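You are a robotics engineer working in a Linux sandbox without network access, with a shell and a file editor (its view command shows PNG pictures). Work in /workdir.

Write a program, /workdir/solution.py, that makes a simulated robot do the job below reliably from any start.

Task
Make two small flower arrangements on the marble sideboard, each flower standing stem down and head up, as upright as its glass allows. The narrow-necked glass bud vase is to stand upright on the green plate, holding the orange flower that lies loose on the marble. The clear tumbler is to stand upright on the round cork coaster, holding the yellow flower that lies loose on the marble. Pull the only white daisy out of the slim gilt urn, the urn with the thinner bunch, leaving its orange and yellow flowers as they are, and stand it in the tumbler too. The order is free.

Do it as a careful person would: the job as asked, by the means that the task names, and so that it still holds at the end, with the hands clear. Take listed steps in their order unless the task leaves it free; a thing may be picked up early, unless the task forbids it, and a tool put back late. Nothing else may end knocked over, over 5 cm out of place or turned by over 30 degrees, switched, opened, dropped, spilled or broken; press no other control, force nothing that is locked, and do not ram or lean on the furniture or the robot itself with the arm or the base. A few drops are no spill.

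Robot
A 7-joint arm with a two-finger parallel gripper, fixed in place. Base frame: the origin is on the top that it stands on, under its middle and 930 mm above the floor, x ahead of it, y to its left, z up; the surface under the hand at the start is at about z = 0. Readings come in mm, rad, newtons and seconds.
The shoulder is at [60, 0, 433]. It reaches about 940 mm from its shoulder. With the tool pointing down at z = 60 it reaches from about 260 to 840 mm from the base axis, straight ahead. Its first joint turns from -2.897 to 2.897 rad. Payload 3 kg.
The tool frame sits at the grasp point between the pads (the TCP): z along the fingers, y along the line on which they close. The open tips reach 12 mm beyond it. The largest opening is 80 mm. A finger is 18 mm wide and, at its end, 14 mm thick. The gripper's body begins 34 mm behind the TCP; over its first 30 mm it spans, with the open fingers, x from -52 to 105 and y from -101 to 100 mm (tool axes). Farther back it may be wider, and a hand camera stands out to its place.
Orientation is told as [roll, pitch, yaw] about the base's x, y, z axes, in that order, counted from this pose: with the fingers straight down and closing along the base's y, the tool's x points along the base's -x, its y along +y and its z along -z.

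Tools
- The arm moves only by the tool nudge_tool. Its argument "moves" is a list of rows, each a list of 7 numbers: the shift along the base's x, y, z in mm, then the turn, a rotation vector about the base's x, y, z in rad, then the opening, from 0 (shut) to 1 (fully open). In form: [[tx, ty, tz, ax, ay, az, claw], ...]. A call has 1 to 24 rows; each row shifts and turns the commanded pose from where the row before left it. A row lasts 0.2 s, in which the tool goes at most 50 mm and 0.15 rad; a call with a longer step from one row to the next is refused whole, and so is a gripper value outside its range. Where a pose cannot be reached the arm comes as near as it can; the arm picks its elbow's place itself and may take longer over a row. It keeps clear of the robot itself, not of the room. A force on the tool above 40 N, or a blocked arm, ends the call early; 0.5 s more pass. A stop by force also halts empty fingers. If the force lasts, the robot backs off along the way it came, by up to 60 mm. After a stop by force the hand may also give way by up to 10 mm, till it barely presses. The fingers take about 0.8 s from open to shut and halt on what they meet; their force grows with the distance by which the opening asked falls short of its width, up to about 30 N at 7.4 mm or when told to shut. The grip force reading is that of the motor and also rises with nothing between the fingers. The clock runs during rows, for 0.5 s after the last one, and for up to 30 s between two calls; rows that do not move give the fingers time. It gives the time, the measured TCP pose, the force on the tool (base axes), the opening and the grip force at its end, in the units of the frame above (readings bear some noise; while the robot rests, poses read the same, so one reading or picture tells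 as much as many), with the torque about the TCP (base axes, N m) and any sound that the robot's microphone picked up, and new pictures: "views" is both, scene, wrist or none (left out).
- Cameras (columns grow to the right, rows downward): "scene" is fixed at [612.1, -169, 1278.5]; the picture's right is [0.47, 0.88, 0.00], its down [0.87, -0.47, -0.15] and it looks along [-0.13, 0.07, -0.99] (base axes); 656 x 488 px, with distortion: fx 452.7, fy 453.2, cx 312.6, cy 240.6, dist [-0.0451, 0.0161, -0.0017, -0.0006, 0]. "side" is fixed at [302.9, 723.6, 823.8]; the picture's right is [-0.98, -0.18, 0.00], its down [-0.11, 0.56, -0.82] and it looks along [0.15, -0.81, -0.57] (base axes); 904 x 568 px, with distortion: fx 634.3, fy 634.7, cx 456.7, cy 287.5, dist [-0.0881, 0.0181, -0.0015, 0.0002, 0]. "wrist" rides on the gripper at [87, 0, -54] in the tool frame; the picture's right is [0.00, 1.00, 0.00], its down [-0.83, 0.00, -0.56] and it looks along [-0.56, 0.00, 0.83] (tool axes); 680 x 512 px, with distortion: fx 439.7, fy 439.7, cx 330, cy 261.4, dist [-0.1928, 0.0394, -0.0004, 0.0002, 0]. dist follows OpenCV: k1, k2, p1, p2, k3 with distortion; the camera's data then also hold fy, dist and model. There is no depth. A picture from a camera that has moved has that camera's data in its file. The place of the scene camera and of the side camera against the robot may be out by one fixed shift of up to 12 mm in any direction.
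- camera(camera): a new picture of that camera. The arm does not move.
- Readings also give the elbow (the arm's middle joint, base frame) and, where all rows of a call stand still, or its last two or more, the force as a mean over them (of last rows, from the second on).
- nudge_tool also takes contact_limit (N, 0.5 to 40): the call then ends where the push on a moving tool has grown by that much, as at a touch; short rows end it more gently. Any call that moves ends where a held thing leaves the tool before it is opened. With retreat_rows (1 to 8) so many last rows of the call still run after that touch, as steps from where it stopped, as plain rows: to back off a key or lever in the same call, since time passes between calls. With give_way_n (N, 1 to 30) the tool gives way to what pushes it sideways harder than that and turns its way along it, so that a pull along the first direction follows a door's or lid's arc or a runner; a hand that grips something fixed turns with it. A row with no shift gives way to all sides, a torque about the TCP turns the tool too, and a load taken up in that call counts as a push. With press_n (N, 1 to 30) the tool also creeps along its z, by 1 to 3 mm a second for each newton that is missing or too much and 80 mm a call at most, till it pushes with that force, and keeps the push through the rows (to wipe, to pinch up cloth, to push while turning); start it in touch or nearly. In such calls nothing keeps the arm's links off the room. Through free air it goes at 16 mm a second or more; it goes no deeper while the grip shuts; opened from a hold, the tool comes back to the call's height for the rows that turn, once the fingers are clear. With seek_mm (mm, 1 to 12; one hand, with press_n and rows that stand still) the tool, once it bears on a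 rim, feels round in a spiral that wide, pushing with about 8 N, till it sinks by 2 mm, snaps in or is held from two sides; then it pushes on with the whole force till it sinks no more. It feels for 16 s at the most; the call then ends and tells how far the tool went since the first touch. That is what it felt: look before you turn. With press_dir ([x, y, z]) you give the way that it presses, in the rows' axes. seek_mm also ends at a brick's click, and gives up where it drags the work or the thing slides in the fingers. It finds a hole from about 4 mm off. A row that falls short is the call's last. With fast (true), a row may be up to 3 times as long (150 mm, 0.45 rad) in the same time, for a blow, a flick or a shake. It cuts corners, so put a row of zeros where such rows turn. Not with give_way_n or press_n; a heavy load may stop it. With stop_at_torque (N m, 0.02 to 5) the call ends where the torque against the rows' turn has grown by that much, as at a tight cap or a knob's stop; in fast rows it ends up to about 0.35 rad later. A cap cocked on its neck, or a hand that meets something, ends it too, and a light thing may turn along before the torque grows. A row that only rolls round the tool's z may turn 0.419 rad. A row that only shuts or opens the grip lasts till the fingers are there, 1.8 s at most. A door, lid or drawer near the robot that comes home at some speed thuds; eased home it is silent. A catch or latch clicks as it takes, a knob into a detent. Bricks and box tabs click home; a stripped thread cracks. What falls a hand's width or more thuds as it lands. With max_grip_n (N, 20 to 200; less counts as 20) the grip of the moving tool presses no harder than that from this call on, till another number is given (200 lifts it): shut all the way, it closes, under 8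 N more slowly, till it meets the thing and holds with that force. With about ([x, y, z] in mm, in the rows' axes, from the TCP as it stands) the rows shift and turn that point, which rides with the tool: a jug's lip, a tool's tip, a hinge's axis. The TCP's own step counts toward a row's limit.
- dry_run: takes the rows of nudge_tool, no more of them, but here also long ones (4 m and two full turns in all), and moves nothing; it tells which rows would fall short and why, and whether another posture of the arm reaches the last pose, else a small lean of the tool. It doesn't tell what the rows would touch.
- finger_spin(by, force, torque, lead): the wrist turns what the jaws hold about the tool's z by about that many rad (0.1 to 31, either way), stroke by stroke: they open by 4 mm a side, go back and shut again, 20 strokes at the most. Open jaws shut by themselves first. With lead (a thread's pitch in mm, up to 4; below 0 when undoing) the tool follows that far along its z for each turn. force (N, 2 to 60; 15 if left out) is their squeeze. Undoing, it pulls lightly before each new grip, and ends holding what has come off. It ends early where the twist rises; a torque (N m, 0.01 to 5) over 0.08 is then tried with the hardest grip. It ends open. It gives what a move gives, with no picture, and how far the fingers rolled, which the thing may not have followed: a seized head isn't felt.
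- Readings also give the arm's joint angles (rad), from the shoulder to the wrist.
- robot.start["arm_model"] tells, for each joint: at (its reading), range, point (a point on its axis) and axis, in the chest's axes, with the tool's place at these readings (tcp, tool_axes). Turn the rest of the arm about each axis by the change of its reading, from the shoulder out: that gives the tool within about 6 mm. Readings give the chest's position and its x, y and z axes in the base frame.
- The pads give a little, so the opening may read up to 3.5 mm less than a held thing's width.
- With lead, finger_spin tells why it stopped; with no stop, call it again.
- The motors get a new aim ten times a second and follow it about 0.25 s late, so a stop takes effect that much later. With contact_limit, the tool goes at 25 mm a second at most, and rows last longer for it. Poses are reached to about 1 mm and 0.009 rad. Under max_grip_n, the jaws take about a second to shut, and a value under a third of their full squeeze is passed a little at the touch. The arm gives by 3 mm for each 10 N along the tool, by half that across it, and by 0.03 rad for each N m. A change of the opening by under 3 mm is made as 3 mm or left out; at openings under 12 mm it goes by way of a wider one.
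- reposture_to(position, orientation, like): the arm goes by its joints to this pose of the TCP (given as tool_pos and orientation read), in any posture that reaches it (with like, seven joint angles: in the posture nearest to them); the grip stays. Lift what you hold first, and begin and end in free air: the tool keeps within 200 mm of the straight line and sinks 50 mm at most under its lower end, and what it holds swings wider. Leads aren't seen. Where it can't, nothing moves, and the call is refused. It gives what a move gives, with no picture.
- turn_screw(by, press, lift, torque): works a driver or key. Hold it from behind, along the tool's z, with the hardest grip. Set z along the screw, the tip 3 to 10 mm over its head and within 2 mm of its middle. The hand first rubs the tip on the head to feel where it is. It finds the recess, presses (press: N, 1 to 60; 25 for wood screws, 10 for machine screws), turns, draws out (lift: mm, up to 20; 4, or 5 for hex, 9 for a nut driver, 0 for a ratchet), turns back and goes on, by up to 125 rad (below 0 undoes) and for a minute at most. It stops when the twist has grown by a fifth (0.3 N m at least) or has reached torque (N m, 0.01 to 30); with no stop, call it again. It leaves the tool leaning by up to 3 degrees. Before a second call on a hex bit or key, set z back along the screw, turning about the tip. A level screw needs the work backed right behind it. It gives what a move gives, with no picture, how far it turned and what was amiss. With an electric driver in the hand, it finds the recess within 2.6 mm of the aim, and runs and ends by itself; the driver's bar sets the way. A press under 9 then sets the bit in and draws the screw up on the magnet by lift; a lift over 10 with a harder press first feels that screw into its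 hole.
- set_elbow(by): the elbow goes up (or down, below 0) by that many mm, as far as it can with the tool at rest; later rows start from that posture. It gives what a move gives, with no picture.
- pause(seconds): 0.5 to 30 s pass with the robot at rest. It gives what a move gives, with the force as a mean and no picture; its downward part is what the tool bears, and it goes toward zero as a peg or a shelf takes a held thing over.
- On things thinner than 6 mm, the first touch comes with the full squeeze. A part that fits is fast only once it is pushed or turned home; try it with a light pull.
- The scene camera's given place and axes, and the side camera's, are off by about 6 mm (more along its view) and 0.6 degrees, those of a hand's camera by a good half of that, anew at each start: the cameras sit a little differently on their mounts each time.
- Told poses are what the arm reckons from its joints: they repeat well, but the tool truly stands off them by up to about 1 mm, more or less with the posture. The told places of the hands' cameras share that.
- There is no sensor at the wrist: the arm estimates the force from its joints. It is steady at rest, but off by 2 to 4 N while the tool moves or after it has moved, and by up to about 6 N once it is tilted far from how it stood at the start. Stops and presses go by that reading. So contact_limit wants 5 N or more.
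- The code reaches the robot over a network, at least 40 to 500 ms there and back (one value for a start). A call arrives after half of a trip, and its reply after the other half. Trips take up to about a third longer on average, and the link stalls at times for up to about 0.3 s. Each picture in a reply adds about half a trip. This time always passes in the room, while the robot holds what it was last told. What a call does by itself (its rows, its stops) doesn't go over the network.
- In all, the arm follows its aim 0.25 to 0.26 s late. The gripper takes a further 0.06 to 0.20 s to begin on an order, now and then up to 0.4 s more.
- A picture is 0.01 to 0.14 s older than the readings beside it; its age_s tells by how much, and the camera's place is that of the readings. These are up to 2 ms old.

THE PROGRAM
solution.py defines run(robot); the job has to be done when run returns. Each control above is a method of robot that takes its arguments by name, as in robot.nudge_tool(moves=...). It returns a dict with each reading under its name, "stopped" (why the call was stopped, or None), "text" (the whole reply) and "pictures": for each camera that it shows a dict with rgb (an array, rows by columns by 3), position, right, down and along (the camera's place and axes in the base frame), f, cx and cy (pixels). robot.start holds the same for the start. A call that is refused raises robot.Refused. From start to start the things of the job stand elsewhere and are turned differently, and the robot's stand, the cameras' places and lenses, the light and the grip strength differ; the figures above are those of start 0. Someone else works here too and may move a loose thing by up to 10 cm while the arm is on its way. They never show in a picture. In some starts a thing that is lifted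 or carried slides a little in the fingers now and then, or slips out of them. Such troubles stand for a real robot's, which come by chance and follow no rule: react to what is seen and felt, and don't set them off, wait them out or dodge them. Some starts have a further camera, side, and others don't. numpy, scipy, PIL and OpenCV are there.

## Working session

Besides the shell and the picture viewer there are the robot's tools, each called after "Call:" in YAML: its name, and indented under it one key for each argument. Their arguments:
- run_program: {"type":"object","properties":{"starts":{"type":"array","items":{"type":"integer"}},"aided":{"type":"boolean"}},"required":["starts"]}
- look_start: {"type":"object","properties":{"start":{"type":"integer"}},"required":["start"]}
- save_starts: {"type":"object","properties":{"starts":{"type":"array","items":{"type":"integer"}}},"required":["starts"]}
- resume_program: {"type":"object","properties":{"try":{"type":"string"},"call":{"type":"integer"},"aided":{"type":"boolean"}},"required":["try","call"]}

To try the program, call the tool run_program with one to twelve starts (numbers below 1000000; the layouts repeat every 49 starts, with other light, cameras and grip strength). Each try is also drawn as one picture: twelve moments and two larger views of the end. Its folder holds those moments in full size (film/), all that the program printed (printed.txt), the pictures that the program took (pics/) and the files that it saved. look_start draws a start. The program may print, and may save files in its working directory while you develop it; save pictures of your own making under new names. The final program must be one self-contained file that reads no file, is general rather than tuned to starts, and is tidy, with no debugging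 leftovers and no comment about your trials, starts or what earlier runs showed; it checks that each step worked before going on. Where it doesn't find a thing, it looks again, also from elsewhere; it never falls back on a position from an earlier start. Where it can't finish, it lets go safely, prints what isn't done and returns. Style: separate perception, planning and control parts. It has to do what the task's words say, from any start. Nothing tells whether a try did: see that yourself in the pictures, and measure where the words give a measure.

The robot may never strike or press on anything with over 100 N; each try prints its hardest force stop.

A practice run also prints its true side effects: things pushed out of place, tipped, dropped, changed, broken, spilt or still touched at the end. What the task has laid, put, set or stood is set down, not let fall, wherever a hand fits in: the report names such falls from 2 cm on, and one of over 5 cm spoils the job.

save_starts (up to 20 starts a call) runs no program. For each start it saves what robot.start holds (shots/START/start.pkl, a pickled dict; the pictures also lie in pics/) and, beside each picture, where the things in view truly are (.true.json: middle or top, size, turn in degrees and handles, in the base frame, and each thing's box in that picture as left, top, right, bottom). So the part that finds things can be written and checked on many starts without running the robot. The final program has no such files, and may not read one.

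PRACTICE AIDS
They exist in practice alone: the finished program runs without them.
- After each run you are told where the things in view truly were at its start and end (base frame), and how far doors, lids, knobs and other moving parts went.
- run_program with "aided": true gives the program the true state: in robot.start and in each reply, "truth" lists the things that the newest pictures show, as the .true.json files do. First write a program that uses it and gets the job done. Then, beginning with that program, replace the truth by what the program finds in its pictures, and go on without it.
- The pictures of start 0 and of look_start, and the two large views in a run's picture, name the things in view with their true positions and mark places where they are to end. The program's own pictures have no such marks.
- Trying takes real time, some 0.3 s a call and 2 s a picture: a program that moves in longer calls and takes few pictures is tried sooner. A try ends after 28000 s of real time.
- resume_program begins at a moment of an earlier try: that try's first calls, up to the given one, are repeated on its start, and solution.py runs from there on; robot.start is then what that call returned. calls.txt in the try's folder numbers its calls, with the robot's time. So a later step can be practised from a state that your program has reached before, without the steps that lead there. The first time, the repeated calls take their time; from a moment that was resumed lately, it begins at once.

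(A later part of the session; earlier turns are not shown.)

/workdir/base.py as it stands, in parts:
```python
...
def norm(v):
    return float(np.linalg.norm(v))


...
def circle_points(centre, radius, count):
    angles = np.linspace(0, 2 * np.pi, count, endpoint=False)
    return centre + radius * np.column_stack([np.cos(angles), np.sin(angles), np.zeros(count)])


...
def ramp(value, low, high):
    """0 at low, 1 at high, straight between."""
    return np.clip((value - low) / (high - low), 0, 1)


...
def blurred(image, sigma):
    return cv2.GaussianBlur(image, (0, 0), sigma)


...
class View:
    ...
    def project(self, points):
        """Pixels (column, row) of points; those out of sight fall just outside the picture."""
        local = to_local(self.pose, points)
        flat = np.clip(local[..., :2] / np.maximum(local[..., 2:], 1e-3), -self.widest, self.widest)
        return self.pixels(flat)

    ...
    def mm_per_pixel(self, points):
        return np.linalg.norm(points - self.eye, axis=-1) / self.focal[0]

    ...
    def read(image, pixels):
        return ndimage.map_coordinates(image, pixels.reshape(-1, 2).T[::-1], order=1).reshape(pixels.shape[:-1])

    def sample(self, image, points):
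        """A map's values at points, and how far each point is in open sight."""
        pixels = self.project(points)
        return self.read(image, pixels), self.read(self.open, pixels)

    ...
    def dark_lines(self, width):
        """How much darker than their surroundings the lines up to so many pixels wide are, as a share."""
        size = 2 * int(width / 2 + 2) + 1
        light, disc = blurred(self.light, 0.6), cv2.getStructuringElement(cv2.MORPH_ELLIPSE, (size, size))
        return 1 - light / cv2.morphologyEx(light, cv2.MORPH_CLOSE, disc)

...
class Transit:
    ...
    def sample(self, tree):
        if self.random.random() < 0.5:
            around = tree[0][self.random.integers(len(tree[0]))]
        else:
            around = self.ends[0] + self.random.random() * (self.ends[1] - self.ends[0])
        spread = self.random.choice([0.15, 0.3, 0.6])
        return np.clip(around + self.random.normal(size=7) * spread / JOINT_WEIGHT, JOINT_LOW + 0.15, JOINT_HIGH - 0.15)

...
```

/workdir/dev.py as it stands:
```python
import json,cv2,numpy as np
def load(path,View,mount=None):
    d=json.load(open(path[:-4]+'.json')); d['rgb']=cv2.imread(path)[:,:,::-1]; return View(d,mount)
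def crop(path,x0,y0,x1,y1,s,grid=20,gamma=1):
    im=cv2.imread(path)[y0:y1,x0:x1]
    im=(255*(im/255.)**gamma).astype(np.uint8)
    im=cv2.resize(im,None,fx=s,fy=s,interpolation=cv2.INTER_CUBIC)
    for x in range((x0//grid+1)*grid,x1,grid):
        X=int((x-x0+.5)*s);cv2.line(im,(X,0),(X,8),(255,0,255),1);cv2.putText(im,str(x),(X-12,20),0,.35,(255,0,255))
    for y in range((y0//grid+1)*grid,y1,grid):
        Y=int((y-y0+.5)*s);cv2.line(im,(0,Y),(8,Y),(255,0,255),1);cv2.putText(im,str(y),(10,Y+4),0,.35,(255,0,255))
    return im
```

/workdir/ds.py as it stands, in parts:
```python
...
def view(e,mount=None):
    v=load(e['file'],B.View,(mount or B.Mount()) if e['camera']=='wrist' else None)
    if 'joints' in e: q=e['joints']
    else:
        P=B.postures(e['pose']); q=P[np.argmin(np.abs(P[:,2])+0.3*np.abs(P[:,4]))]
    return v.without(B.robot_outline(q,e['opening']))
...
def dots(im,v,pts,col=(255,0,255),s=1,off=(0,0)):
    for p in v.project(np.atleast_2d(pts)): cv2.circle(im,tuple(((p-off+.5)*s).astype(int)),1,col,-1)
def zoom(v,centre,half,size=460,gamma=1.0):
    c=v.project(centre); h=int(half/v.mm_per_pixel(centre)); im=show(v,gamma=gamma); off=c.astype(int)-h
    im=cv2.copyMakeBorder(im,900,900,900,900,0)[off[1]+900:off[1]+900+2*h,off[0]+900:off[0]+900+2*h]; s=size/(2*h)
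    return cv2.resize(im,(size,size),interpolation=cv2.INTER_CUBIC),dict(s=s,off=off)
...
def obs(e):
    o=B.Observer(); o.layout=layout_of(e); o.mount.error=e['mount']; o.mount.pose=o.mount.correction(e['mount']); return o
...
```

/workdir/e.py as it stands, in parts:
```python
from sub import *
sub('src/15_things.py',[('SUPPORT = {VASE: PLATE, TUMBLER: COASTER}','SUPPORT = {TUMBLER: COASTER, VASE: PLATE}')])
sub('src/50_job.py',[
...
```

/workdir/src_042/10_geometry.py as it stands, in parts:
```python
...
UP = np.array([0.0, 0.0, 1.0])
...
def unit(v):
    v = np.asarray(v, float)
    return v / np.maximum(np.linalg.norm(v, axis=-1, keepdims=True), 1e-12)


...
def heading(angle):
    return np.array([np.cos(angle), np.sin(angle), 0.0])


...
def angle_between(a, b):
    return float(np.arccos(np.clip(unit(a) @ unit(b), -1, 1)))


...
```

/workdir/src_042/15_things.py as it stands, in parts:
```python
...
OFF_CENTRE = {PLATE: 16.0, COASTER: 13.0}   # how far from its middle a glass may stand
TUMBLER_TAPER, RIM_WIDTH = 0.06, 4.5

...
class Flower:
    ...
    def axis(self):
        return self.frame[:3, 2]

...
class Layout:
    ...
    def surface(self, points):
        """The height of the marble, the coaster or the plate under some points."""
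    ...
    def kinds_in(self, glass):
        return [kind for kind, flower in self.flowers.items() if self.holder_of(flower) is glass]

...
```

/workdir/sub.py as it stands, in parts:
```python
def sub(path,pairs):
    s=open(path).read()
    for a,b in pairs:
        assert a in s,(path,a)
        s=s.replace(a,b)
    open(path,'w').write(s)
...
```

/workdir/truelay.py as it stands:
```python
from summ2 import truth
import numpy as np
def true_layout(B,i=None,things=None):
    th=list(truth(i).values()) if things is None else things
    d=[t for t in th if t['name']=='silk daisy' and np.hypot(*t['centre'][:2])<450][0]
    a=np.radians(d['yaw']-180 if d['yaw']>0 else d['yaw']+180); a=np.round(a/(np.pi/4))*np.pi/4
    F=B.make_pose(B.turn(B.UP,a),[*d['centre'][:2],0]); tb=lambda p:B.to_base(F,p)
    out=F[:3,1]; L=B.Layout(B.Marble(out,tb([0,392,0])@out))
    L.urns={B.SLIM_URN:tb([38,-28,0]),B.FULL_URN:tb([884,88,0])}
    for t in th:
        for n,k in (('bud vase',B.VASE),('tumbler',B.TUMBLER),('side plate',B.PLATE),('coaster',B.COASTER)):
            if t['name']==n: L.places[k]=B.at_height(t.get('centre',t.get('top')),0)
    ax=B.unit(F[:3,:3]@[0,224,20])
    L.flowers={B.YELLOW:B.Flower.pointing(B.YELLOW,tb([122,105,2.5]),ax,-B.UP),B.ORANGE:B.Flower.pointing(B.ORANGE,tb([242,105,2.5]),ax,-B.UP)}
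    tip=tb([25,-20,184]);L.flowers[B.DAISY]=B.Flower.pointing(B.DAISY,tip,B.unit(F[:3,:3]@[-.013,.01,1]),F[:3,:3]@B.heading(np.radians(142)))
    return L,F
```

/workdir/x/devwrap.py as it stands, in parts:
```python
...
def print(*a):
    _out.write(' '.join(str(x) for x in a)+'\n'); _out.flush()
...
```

View /workdir/v.png

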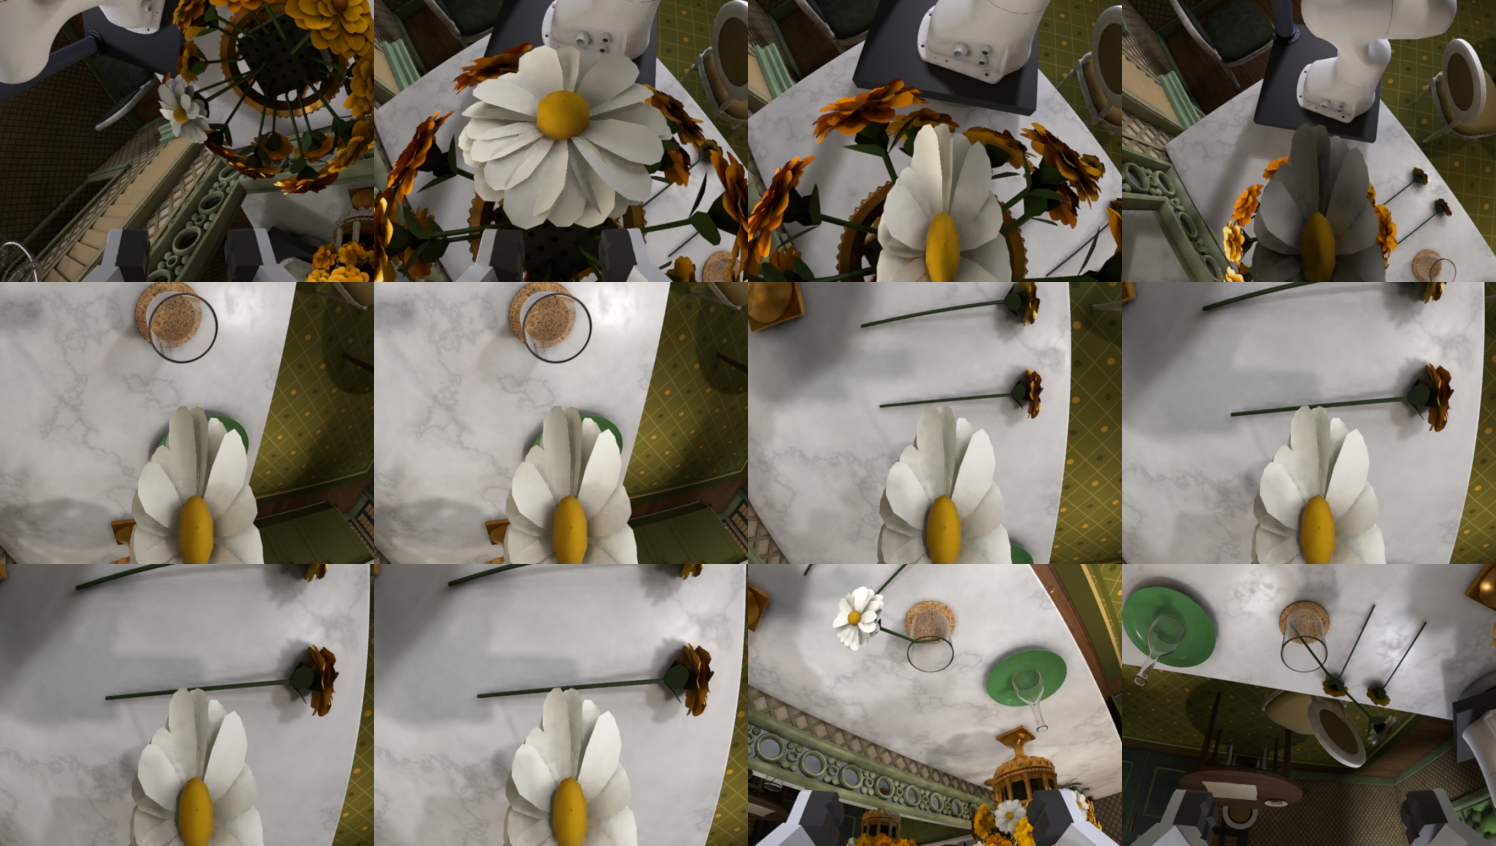

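```bash
cd /workdir && cat > t45.py <<'E'
from ds import *
ims=[]
for r in ('runs/041_start100','runs/041_start103','runs/041_start107'):
    log=lg.read(r); n={'bud vase':0,'tumbler':0}
    for k,e in enumerate(log):
        if 'locate' in e['label'] and e['held'] is None and len(e['flowers'])==3:
            o=obs(log[k+1]); v=view(e,o.mount)
            for g in (B.VASE,B.TUMBLER):
                if g in o.layout.places:
                    p=o.layout.places[g]; top=p+B.UP*g.height
                    if B.norm(v.project(top)-[330,210])<40 and B.norm(v.eye-top)<300 and n[g.name]<(3 if g is B.VASE else 1):
                        n[g.name]+=1; im,z=zoom(v,p+B.UP*g.height*.6,75,380)
                        for rad,h in ((g.radius,g.height),(30,0),(27,12)): dots(im,v,B.circle_points(p+B.UP*h,rad,12),**z)
                        ims.append(im)
ims=(ims+[ims[0]*0]*12)[:12]
cv2.imwrite('v.png',np.vstack([np.hstack(ims[k:k+4]) for k in (0,4,8)]))
E
python t45.py; python - <<'E'
import json,glob
f=glob.glob('/workdir/shots/0/pics/*scene.true.json')[0]
d=json.load(open(f)); d=d['things'] if isinstance(d,dict) else d
for t in d:
    if t['name'] in('bud vase','tumbler','side plate'): print(t)
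E
```

```text
{'name': 'bud vase', 'top': [465.0, -167.0, 12.0], 'size': [47.0, 47.0], 'yaw': -162.0}
{'name': 'bud vase', 'centre': [465.0, -167.0, 75.0], 'size': [69.0, 69.0, 150.0], 'yaw': -162.0, 'tilt': 0, 'foot_top_z': [0.0, 150.0], 'box': [274, 250, 300, 275]}
{'name': 'side plate', 'top': [643.0, 84.0, 6.0], 'size': [117.0, 117.0], 'yaw': -171.0}
{'name': 'tumbler', 'centre': [896.0, -172.0, 46.0], 'size': [80.0, 78.0, 92.0], 'yaw': -65.0, 'tilt': 0, 'foot_top_z': [0.0, 92.0], 'box': [345, 390, 377, 426]}
{'name': 'tumbler', 'top': [896.0, -172.0, 12.0], 'size': [49.0, 49.0], 'yaw': -65.0}Traceback (most recent call last):
  File "/workdir/t45.py", line 7, in <module>
    o=obs(log[k+1]); v=view(e,o.mount)
          ~~~^^^^^
IndexError: list index out of range
```

View /workdir/v.png

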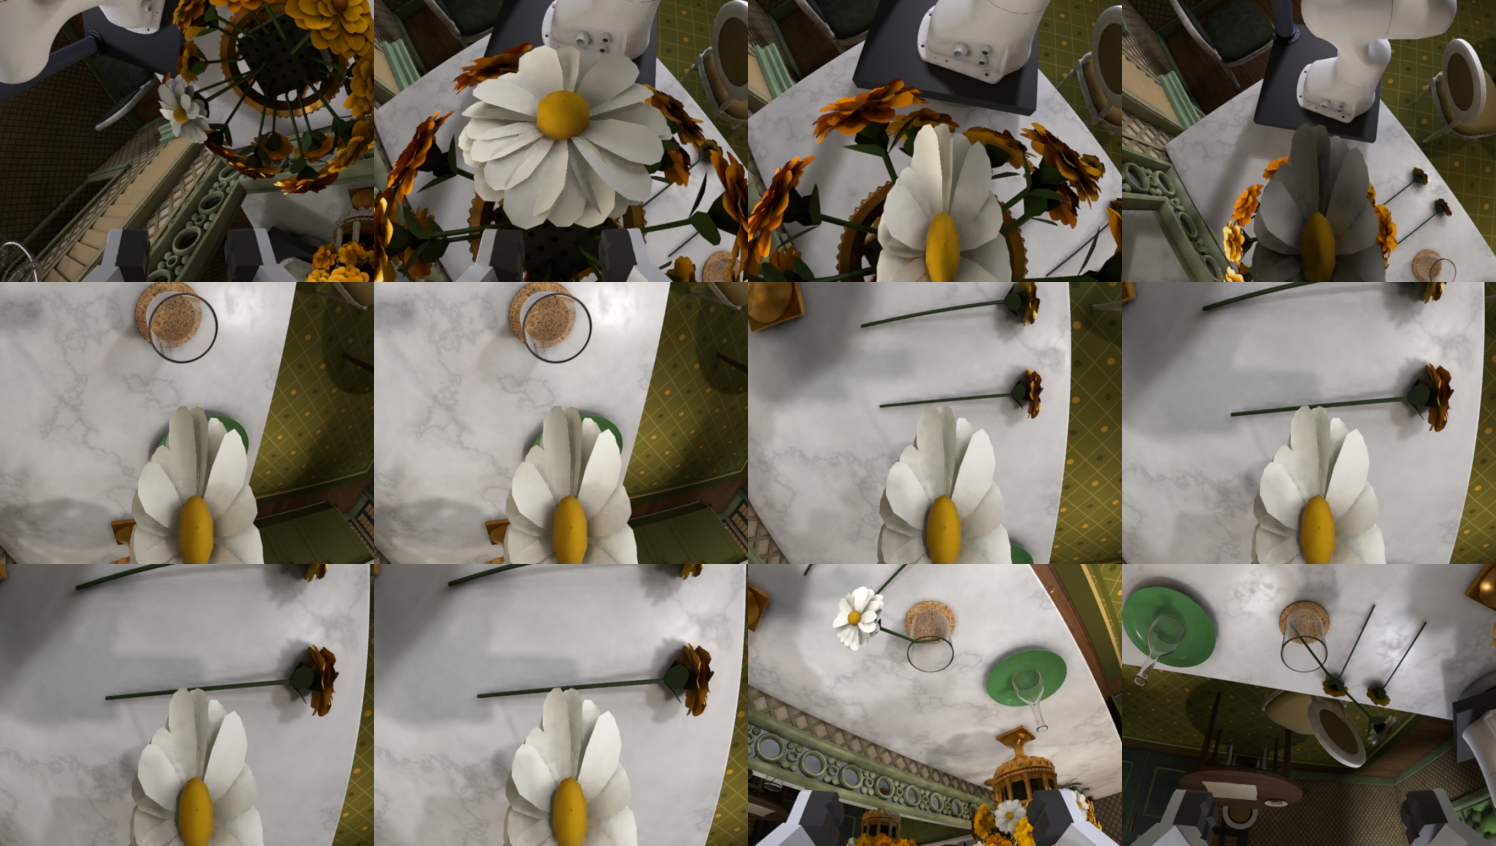

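```bash
cd /workdir && sed -i 's/enumerate(log):/enumerate(log[:-1]):/' t45.py && python t45.py
```

```text
(no output)
```

View /workdir/v.png

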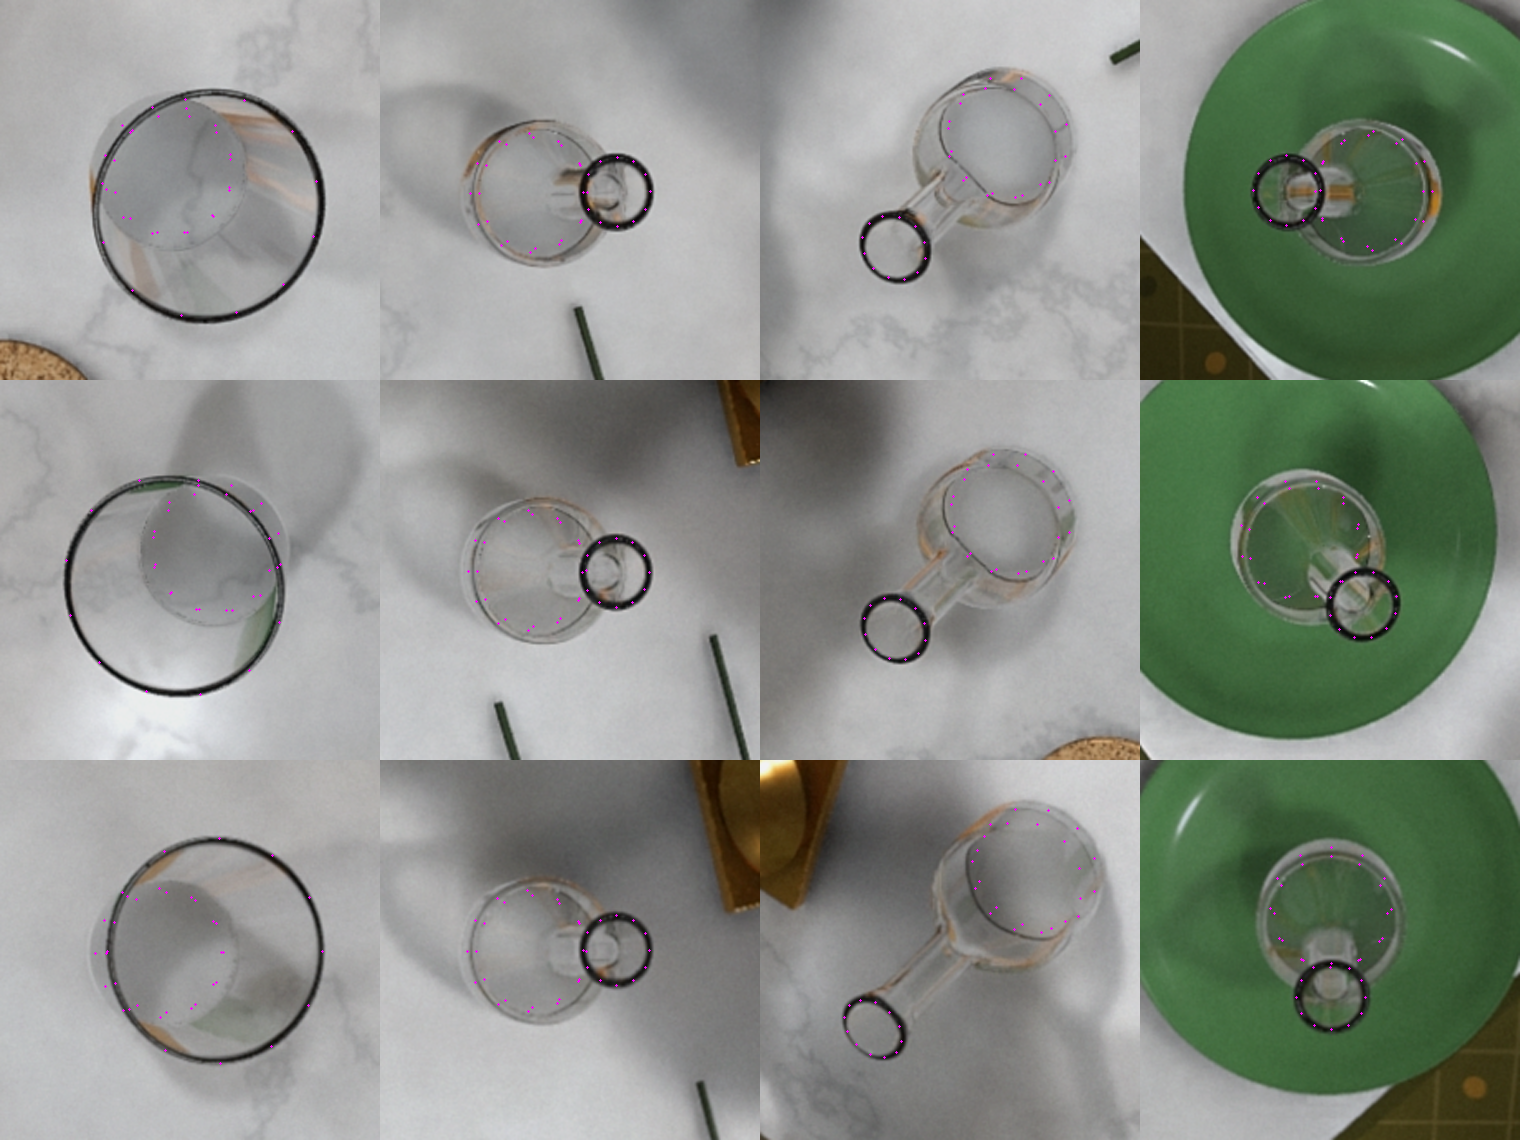

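```bash
cd /workdir && sed -n 75,115p src/10_geometry.py && cat > e1.py <<'E'
from sub import sub
open('src/22_rounds.py','a').write('''class LeanSearch:
    """Finds a glass that rests aslant on the edge of the plate or the coaster, by shaking many guesses.

    A guess is x and y of the rim's middle, and x and y of the axis times the glass's height.
    """

    SPOKES = circle_points(np.zeros(3), 1.0, 36)

    def __init__(self, views, layout, glass):
        self.views, self.layout, self.glass = views, layout, glass
        self.scales = [float(view.mm_per_pixel(layout.places[glass] + UP * glass.height)) for view in views]
        self.lines = [ramp(view.dark_lines(RIM_WIDTH / scale), 0.04, 0.7) for view, scale in zip(views, self.scales)]

    def rest(self, guesses):
        """The axes of some guesses, and the edges of their feet and their rims once they touch what is below."""
        glass = self.glass
        axes = unit(np.insert(guesses[:, 2:], 2, glass.height, axis=1))
        across = unit(np.cross(axes, heading(0)))
        spokes = self.SPOKES @ np.stack([across, np.cross(axes, across), axes], axis=1)
        middles = np.insert(guesses[:, :2], 2, 0.0, axis=1)[:, None]
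        feet = middles - axes[:, None] * glass.height + spokes * FOOT_RADIUS
        rise = (self.layout.surface(feet) - feet[..., 2]).max(axis=1)[:, None, None] * UP
        return axes, feet + rise, middles + spokes * glass.radius + rise

    def matches(self, guesses, blur):
        """How well the rims of guesses match each picture, blurred by so many mm."""
        rims, found = self.rest(guesses)[2], []
        for view, scale, lines in zip(self.views, self.scales, self.lines):
            dark, seen = view.sample(blurred(lines, blur / scale), rims)
            found.append((dark * seen).sum(axis=1) / np.maximum(seen.sum(axis=1), len(self.SPOKES) / 2))
        return np.array(found)

    def best(self):
        """The middle of the rim and the axis; none unless the rim shows well and the foot is on uneven ground."""
        random = np.random.default_rng(3)
        guesses = (random.normal(size=(3000, 4)) * [15, 15, 0.25 * self.glass.height, 0.25 * self.glass.height]
                   + [*self.layout.places[self.glass][:2], 0, 0])
        for blur in (4.0, 3.0, 2.0, 1.5, 1.0, 0.7, 0.5):
            kept = guesses[np.argsort(-self.matches(guesses, blur).sum(axis=0))[:40]]
            shake = random.normal(size=(25, *kept.shape)) * random.random((25, 1, 1)) * [blur, blur, 12, 12]
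            guesses = np.vstack([kept, *(kept + shake)])
        best = guesses[np.argmax(self.matches(guesses, 0.5).sum(axis=0))][None]
        (axis,), (foot,), (rim,) = self.rest(best)
        self.debug = axis, self.matches(best, 0.5)[:, 0], np.ptp(self.layout.surface(foot)), rim.mean(axis=0)
        if self.matches(best, 0.5).min() < 0.5 or np.ptp(self.layout.surface(foot)) < 3 or axis[2] > 0.997:
            return None
        return rim.mean(axis=0), axis


''')
sub('src/15_things.py',[('''TUMBLER_TAPER, RIM_WIDTH = 0.06, 4.5''','''TUMBLER_TAPER, RIM_WIDTH, FOOT_RADIUS = 0.06, 4.5, 32.0''')])
E
python e1.py; ./build.sh; cat > t46.py <<'E'
from ds import *
import sys
errs={B.VASE:[],B.TUMBLER:[]}
for r in sorted(glob.glob(sys.argv[1])):
    log=lg.read(r); last={}
    for k,e in enumerate(log[:-1]):
        if ('locate' in e['label'] or 'glass' in e['label']) and e['camera']=='wrist' and e['held'] is None:
            o=obs(log[k+1]); v=None
            for g in (B.VASE,B.TUMBLER):
                if g in o.layout.places and not o.layout.kinds_in(g):
                    top=o.layout.places[g]+B.UP*g.height; v=v or view(e,o.mount)
                    if B.norm(v.project(top)-[330,240])<150 and B.norm(v.eye-top)<300:
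                        last[g]=[x for x in last.get(g,[]) if B.norm(x[1]-top)<15][-2:]+[(v,top)]
                        t=time.time(); s=B.LeanSearch([x[0] for x in last[g]],o.layout,g); res=s.best(); a,m,u,c=s.debug
                        tilt=np.degrees(B.angle_between(a,B.UP)); errs[g].append((len(last[g]),tilt,m.min()))
                        if tilt>6 or m.min()<.6 or res: print(r[5:],e['label'],g.name,len(last[g]),'tilt %.1f'%tilt,(m*100).astype(int),'uneven %.0f'%u,c-top,res is not None,'%.2f'%(time.time()-t))
for g,x in errs.items():
    x=np.array(x)
    for n in (1,2,3): print(g.name,n,(x[:,0]==n).sum(),np.percentile(x[x[:,0]==n,1],[50,90,100]),np.percentile(x[x[:,0]==n,2]*100,[0,10,50]))
E
python t46.py 'runs/041_*'
```

```text
def shifted(pose, shift):
    return make_pose(pose[:3, :3], pose[:3, 3] + shift)


def turned_about(pose, matrix, pivot):
    return make_pose(matrix @ pose[:3, :3], pivot + matrix @ (pose[:3, 3] - pivot))


def to_base(pose, points):
    return np.asarray(points, float) @ pose[:3, :3].T + pose[:3, 3]


def to_local(pose, points):
    return (np.asarray(points, float) - pose[:3, 3]) @ pose[:3, :3]


def blend(a, b, part):
    step = Rotation.from_rotvec(rotvec(b[:3, :3] @ a[:3, :3].T) * part).as_matrix()
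    return make_pose(step @ a[:3, :3], a[:3, 3] + part * (b[:3, 3] - a[:3, 3]))


def pose_gap(a, b):
    return norm(b[:3, 3] - a[:3, 3]), norm(rotvec(b[:3, :3] @ a[:3, :3].T))


def poses_between(a, b, step_mm, step_rad):
    distance, angle = pose_gap(a, b)
    count = max(1, int(np.ceil(max(distance / step_mm, angle / step_rad))))
    return [blend(a, b, (k + 1) / count) for k in range(count)]


def circle_points(centre, radius, count):
    angles = np.linspace(0, 2 * np.pi, count, endpoint=False)
    return centre + radius * np.column_stack([np.cos(angles), np.sin(angles), np.zeros(count)])


def ball_points(centre, radius):
    rings = [circle_points(UP * np.sin(rise), np.cos(rise), 16) for rise in np.linspace(-1.3, 1.3, 7)]
    return centre + radius * np.vstack(rings)


041_start100 6 look<locate tumbler 2 tilt 4.5 [78 51] uneven 0 [2.4 1.1 2.2] False 0.13
041_start100 7 pick_glass tumbler 3 tilt 3.9 [37 75 86] uneven 0 [-1.3 -0.2  1.9] False 0.20
041_start100 12 look<locate bud vase 1 tilt 30.6 [96] uneven 0 [-0.4  0.9 -4.5] False 0.09
041_start100 17 lower_glass<place_glass bud vase 1 tilt 25.5 [92] uneven 10 [ 0.2  0.2 -0.8] True 0.11
041_start100 45 look<locate bud vase 2 tilt 23.8 [86 79] uneven 10 [-0.3  0.3  0.2] True 0.16
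041_start101 14 look<locate bud vase 1 tilt 32.1 [92] uneven 0 [-1.4  0.5 -5.9] False 0.10
041_start102 6 look<locate tumbler 2 tilt 2.5 [58 68] uneven 0 [0.8 1.1 1.3] False 0.14
041_start102 12 look<locate bud vase 1 tilt 31.5 [67] uneven 0 [-1.2 -0.7 -5.4] False 0.09
041_start103 5 look<locate tumbler 1 tilt 40.5 [60] uneven 0 [-3.2 -2.  -1.1] False 0.09
041_start103 6 look<locate tumbler 2 tilt 0.7 [47 69] uneven 0 [0.1 0.1 0.4] False 0.15
041_start103 7 pick_glass tumbler 3 tilt 0.1 [44 69 70] uneven 0 [-0.1  0.   0. ] False 0.20
041_start103 12 look<locate bud vase 1 tilt 31.5 [95] uneven 0 [-0.7  1.1 -5.3] False 0.09
041_start103 17 lower_glass<place_glass bud vase 1 tilt 25.5 [89] uneven 12 [ 0.3  0.2 -0.8] True 0.10
041_start103 45 look<locate bud vase 2 tilt 23.9 [88 87] uneven 10 [0.4 0.  0.1] True 0.15
041_start104 16 look<locate bud vase 1 tilt 31.8 [95] uneven 0 [-0.7  1.1 -5.6] False 0.09
041_start105 6 look<locate tumbler 2 tilt 0.9 [59 69] uneven 0 [-0.7  0.6  0.5] False 0.15
041_start105 7 pick_glass tumbler 3 tilt 0.2 [51 74 78] uneven 0 [-0.4  0.3  0.1] False 0.21
041_start105 12 look<locate bud vase 1 tilt 31.5 [93] uneven 0 [-0.8  1.1 -5.4] False 0.09
041_start105 17 lower_glass<place_glass bud vase 1 tilt 26.6 [92] uneven 12 [ 0.1  0.1 -1.5] True 0.11
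041_start106 17 lower_glass<place_glass bud vase 1 tilt 26.7 [91] uneven 12 [ 0.1 -0.1 -1.6] True 0.11
041_start107 5 look<locate tumbler 1 tilt 4.3 [57] uneven 0 [0.2 0.3 2.1] False 0.09
041_start107 6 look<locate tumbler 2 tilt 0.4 [54 66] uneven 0 [-0.5 -0.4  0.2] False 0.15
041_start107 7 pick_glass tumbler 3 tilt 0.1 [54 67 71] uneven 0 [-0.  -0.2  0.1] False 0.20
041_start107 12 look<locate bud vase 1 tilt 32.1 [91] uneven 0 [-0.9  1.2 -5.8] False 0.09
041_start107 13 look<locate bud vase 2 tilt 22.4 [87 53] uneven 0 [ 0.  -0.2  0.9] False 0.14
041_start108 12 look<locate bud vase 1 tilt 32.9 [94] uneven 0 [-1.4 -1.  -6.7] False 0.09
041_start109 21 lower_glass<place_glass bud vase 1 tilt 28.7 [90] uneven 19 [ 0.2 -0.3 -3.1] True 0.10
041_start109 49 look<locate bud vase 2 tilt 23.1 [88 80] uneven 8 [-0.2  0.2  0.6] True 0.15
041_start110 16 look<locate bud vase 1 tilt 31.6 [95] uneven 0 [ 0.8  1.4 -5.5] False 0.09
041_start110 21 lower_glass<place_glass bud vase 1 tilt 27.5 [96] uneven 12 [ 0.3 -0.  -2.1] True 0.11
041_start110 49 look<locate bud vase 2 tilt 28.8 [95 84] uneven 19 [ 0.4  0.4 -3.2] True 0.16
041_start111 14 look<locate bud vase 1 tilt 31.1 [92] uneven 0 [-1.3 -0.1 -5. ] False 0.09
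041_start111 19 lower_glass<place_glass bud vase 1 tilt 32.1 [86] uneven 19 [-0.3  1.1 -5.9] True 0.11
041_start111 48 look<locate bud vase 2 tilt 32.2 [86 84] uneven 19 [-0.3  1.3 -5.9] True 0.15
041_start111 49 look<locate bud vase 3 tilt 23.9 [82 84 65] uneven 10 [ 0.3 -0.2  0.1] True 0.21
bud vase 1 24 [28.1 32.1 32.9] [67.9 87.2 92.2]
bud vase 2 24 [ 0.7 23.9 32.2] [53.7 73.1 82.9]
bud vase 3 24 [ 0.3  0.9 23.9] [63.8 66.8 79.7]
tumbler 1 27 [ 0.2  3.2 40.5] [57.6 65.3 81.3]
tumbler 2 27 [0.3 2.1 4.5] [48.  57.2 73. ]
tumbler 3 22 [0.2 0.8 3.9] [37.5 51.6 75.4]
```

```bash
cd /workdir && ls && wc -l src/*.py && cat build.sh && cat src/00_head.py src/10_geometry.py src/15_things.py
```

```text
base.py
base_old.py
brief.sh
build.sh
carve.npz
circ.pkl
dev.py
ds.py
e.py
e1.py
e2.py
e3.py
e4.py
e5.py
f1.txt
f2.txt
feas.py
idx.txt
inglass.pkl
kin_test.py
lg.py
m.png
mont.py
mounts.pkl
o.png
o1.txt
o2.txt
pics
plan_pic.py
runs
shots
solution.py
src
src_024
src_031
src_040
src_042
start0
steps.sh
sub.py
summ.py
summ2.py
sumr.sh
t.py
t1.py
t10.py
t11.py
t12.py
t13.py
t14.py
t15.py
t16.py
t17.py
t18.py
t19.py
t2.py
t20.py
t21.py
t22.py
t23.py
t24.py
t25.py
t26.py
t27.py
t28.py
t29.py
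t3.py
t30.py
t31.py
t32.py
t33.py
t34.py
t4.py
t40.py
t41.py
t42.py
t43.py
t44.py
t45.py
t46.py
t5.py
t6.py
t7.py
t8.py
t9.py
tl.py
truelay.py
unused.py
v
v.png
v2.png
x
    20 src/00_head.py
   115 src/10_geometry.py
   189 src/15_things.py
   216 src/20_camera.py
   210 src/22_rounds.py
   175 src/24_flowers.py
   100 src/26_held.py
   161 src/28_observer.py
   112 src/30_arm.py
   176 src/32_room.py
   236 src/34_search.py
   377 src/36_moves.py
    93 src/40_control.py
   431 src/50_job.py
  2611 total
#!/bin/sh
cd /workdir; cat src/[0-9]*.py > base.py
if [ "$1" = final ]; then cp base.py solution.py; else cat base.py x/devwrap.py $1 > solution.py; fi
python3 -c "import ast;ast.parse(open('solution.py').read())"
"""Makes two small flower arrangements on a marble sideboard.

The parts, in order: geometry, the things and their sizes, perception (pictures
to places), planning (places to motions), control (motions to robot calls) and
the job itself, which looks, acts and checks step by step.
"""

import copy
import heapq
from collections import Counter
from dataclasses import dataclass, field, replace
from functools import cached_property
from itertools import product

import cv2
import numpy as np
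from scipy import ndimage, optimize
from scipy.spatial.transform import Rotation


# =============================================================================
# Geometry (mm and rad, base frame; a pose is a 4 x 4 matrix)
# =============================================================================

UP = np.array([0.0, 0.0, 1.0])
TOOL_DOWN = np.diag([-1.0, 1.0, -1.0])
CLOSING = np.array([0.0, 1.0, 0.0])     # the line on which the fingers close, in the tool frame


def unit(v):
    v = np.asarray(v, float)
    return v / np.maximum(np.linalg.norm(v, axis=-1, keepdims=True), 1e-12)


def norm(v):
    return float(np.linalg.norm(v))


def at_height(p, z):
    return np.array([p[0], p[1], z], float)


def level_gap(a, b):
    return float(np.hypot(a[0] - b[0], a[1] - b[1]))


def heading(angle):
    return np.array([np.cos(angle), np.sin(angle), 0.0])


def leaning(azimuth, tilt):
    """The downward direction, tilted towards an azimuth."""
    return heading(azimuth) * np.sin(tilt) - UP * np.cos(tilt)


def bearing(v):
    return float(np.arctan2(v[1], v[0]))


def wrap(angle):
    return (angle + np.pi) % (2 * np.pi) - np.pi


def angle_between(a, b):
    return float(np.arccos(np.clip(unit(a) @ unit(b), -1, 1)))


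def turn(axis, angle):
    return Rotation.from_rotvec(unit(axis) * angle).as_matrix()


def turn_between(a, b):
    """The shortest turn that takes direction a to direction b."""
    return turn(np.cross(a, b), angle_between(a, b))


def rotvec(matrix):
    return Rotation.from_matrix(matrix).as_rotvec()


def make_pose(axes, position):
    pose = np.eye(4)
    pose[:3, :3] = axes
    pose[:3, 3] = position
    return pose


def tool_axes(along, closing):
    """Tool axes with the fingers along one direction, closing as near as may be along another."""
    z = unit(along)
    y = unit(closing - (closing @ z) * z)
    return np.column_stack([np.cross(y, z), y, z])


def shifted(pose, shift):
    return make_pose(pose[:3, :3], pose[:3, 3] + shift)


def turned_about(pose, matrix, pivot):
    return make_pose(matrix @ pose[:3, :3], pivot + matrix @ (pose[:3, 3] - pivot))


def to_base(pose, points):
    return np.asarray(points, float) @ pose[:3, :3].T + pose[:3, 3]


def to_local(pose, points):
    return (np.asarray(points, float) - pose[:3, 3]) @ pose[:3, :3]


def blend(a, b, part):
    step = Rotation.from_rotvec(rotvec(b[:3, :3] @ a[:3, :3].T) * part).as_matrix()
    return make_pose(step @ a[:3, :3], a[:3, 3] + part * (b[:3, 3] - a[:3, 3]))


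def pose_gap(a, b):
    return norm(b[:3, 3] - a[:3, 3]), norm(rotvec(b[:3, :3] @ a[:3, :3].T))


def poses_between(a, b, step_mm, step_rad):
    distance, angle = pose_gap(a, b)
    count = max(1, int(np.ceil(max(distance / step_mm, angle / step_rad))))
    return [blend(a, b, (k + 1) / count) for k in range(count)]


def circle_points(centre, radius, count):
    angles = np.linspace(0, 2 * np.pi, count, endpoint=False)
    return centre + radius * np.column_stack([np.cos(angles), np.sin(angles), np.zeros(count)])


def ball_points(centre, radius):
    rings = [circle_points(UP * np.sin(rise), np.cos(rise), 16) for rise in np.linspace(-1.3, 1.3, 7)]
    return centre + radius * np.vstack(rings)


# =============================================================================
# The things and their sizes
# =============================================================================

@dataclass(frozen=True)
class Round:
    """A round thing, known in pictures by the circle of its upper edge."""
    name: str
    radius: float
    height: float
    floor: float    # height of the face that it carries things on
    rings: tuple    # its outline, as rings: inner, outer, low, high, rounding

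    @property
    def depth(self):
        return self.height - self.floor


@dataclass(frozen=True)
class Urn:
    name: str
    looks: tuple    # where petals are, and are not: inner, outer, height, weight
    rings: tuple


@dataclass(frozen=True)
class Kind:
    """A kind of flower. Lengths run along the stem from its tip."""
    name: str
    length: float   # to the middle of the head
    knee: float     # to the bend in the stem
    bend: float
    hold: float     # to where the fingers take it
    most_lean: float    # at which it counts as standing well in its glass

    def points(self, distance):
        """Points of the stem, in the flower's frame."""
        upper = np.maximum(np.asarray(distance, float) - self.knee, 0)
        return np.stack([upper * np.sin(self.bend), 0 * upper, distance - upper * (1 - np.cos(self.bend))], axis=-1)

    def ring(self, distance, radius, count):
        """Points round the upper stem, in the flower's frame."""
        return self.points(distance) + circle_points(np.zeros(3), radius, count) @ turn([0, 1, 0], self.bend).T


VASE = Round('bud vase', 11.0, 149.7, 12.0, ((0, 15, 0, 68, 20), (0, 0, 60, 138, 14)))
TUMBLER = Round('tumbler', 38.8, 91.2, 12.0, ((0, 38, 0, 90, 3),))
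PLATE = Round('green plate', 99.2, 19.5, 6.0, ((0, 96, 0, 4, 3), (75, 97, 0, 17, 3)))
COASTER = Round('cork coaster', 50.3, 3.0, 6.0, ((0, 48, 0, 4, 2),))
SWAY = Round('room that a flower may fall into', 0.0, 0.0, 0.0, ((0, 150, 130, 240, 45),))
SUPPORT = {TUMBLER: COASTER, VASE: PLATE}
OFF_CENTRE = {PLATE: 16.0, COASTER: 13.0}   # how far from its middle a glass may stand
TUMBLER_TAPER, RIM_WIDTH, FOOT_RADIUS = 0.06, 4.5, 32.0

SLIM_URN = Urn('slim urn', ((100, 128, 360, 1.0), (72, 92, 235, 0.8), (142, 165, 350, -0.8), (0, 55, 250, -1.0)),
               ((0, 72, 0, 100, 5), (0, 70, 120, 240, 30), (0, 108, 290, 300, 36), (116, 116, 330, 366, 31)))
FULL_URN = Urn('full urn', ((120, 155, 340, 1.0), (0, 45, 5, 0.7), (190, 220, 340, -0.9), (75, 105, 0, -0.4)),
               ((0, 72, 0, 100, 5), (0, 80, 130, 240, 35), (0, 0, 330, 330, 182)))
HOLDER_FLOOR, HOLDER_TOP, BUNCH_TOP = 184.0, 236.0, 397.0
HOLDER_PLAY = 0.016     # the lean of a stem in its hole of the urn's holder

ORANGE = Kind('orange flower', 222.0, 120.0, 0.0, 172.0, 0.3)
YELLOW = Kind('yellow flower', 222.0, 120.0, 0.0, 172.0, 0.3)
DAISY = Kind('white daisy', 262.0, 120.0, 0.218, 208.0, 0.77)
GLASS_FOR = {DAISY: TUMBLER, YELLOW: TUMBLER, ORANGE: VASE}
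STEM_RADIUS, HEAD_RADIUS = 2.5, 33.0
LEAF_DEPTH = 30.0       # the leaves begin this far below the middle of a head
DISC_RISE, DISC_RADIUS = 4.0, 8.5       # the daisy's yellow disc, above the middle of its head
RESTING_HEAD = 22.5     # the middle of a lying flower's head above the marble
MARBLE_DEPTH, WORK_LENGTH = 692.0, 1000.0
MIRROR_FRAME = 62.0     # how far the mirror's frame stands out from the wall
SCONCE_AT = (-690.0, 110.0)     # along the wall from the slim urn, and out from the wall
SCONCE_RING = (0, 290, 590, 1100, 20)


@dataclass
class Flower:
    """A flower's frame has its origin at the tip, z up the stem and x the way that the stem bends."""
    kind: Kind
    frame: np.ndarray

    @classmethod
    def pointing(cls, kind, tip, axis, bend_way):
        return cls(kind, make_pose(tool_axes(axis, np.cross(axis, bend_way)), tip))

    @property
    def tip(self):
        return self.frame[:3, 3]

    @property
    def axis(self):
        return self.frame[:3, 2]

    @property
    def upper_axis(self):
        return self.axis * np.cos(self.kind.bend) + self.frame[:3, 0] * np.sin(self.kind.bend)

    @property
    def head(self):
        return self.at(self.kind.length)

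    def at(self, distance):
        return to_base(self.frame, self.kind.points(distance))

    def moved(self, pose):
        return Flower(self.kind, pose @ self.frame)

    def in_frame(self, pose):
        return self.moved(np.linalg.inv(pose))

    def outline(self):
        """Convex bodies that cover the head and the stem."""
        kind = self.kind
        head = [kind.ring(kind.length + rise, radius, 16) for rise, radius in ((10, 20), (2, 36), (-LEAF_DEPTH, 18))]
        stem = [kind.ring(distance, 3 * STEM_RADIUS, 6) for distance in (0, kind.knee, kind.hold)]
        return [to_base(self.frame, np.vstack(rings)) for rings in (head, stem)]


@dataclass
class Marble:
    """The sideboard's top: a strip between the wall and the front edge."""
    outward: np.ndarray
    front: float

    @property
    def back(self):
        return self.front - MARBLE_DEPTH

    @property
    def along(self):
        """The way along the wall that lies ahead of the robot."""
        across = np.cross(UP, self.outward)
        return across * np.sign(across[0])

    def holds(self, points, margin=0.0):
        depth = np.asarray(points) @ self.outward
        return (depth > self.back + margin) & (depth < self.front - margin)


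@dataclass
class Layout:
    """Where things are believed to be. A place is the middle of a thing's foot."""
    marble: Marble = None
    urns: dict = field(default_factory=dict)
    places: dict = field(default_factory=dict)
    flowers: dict = field(default_factory=dict)
    held: object = None     # the glass, or the kind of flower, that is in the hand

    def surface(self, points):
        """The height of the marble, the coaster or the plate under some points."""
        heights = np.zeros(np.shape(points)[:-1])
        for support in SUPPORT.values():
            if support in self.places:
                out = np.linalg.norm((points - self.places[support])[..., :2], axis=-1) / support.radius
                heights = np.where(out < 1, np.interp(out, [0.65, 1], [support.floor, support.height]), heights)
        return heights

    def floor_of(self, holder):
        """The middle and the radius of the floor on which stems stand in a glass or urn."""
        if holder is SLIM_URN:
            return self.urns[holder] + UP * HOLDER_FLOOR, 45.0
        return self.places[holder] + UP * holder.floor, 31.0 if holder is TUMBLER else 24.0

    def holder_of(self, flower):
        """The glass or urn that a flower stands in, if any."""
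        if flower.axis[2] > 0.5:
            for glass in filter(self.knows, SUPPORT):
                if level_gap(flower.tip, self.places[glass]) < 48 and flower.tip[2] < glass.height:
                    return glass
            if flower.tip[2] > HOLDER_FLOOR - 10 and level_gap(flower.tip, self.urns[SLIM_URN]) < 60:
                return SLIM_URN
        return None

    def kinds_in(self, glass):
        return [kind for kind, flower in self.flowers.items() if self.holder_of(flower) is glass]

    def knows(self, thing):
        return thing in self.urns or thing in self.places or thing in self.flowers

    def is_done(self, thing):
        """Whether a glass stands on its support, or a flower upright in its glass."""
        if thing in SUPPORT:
            support = SUPPORT[thing]
            return (self.knows(thing) and self.knows(support)
                    and level_gap(self.places[thing], self.places[support]) < OFF_CENTRE[support])
        return (thing in self.kinds_in(GLASS_FOR[thing])
                and angle_between(self.flowers[thing].axis, UP) < thing.most_lean)
```

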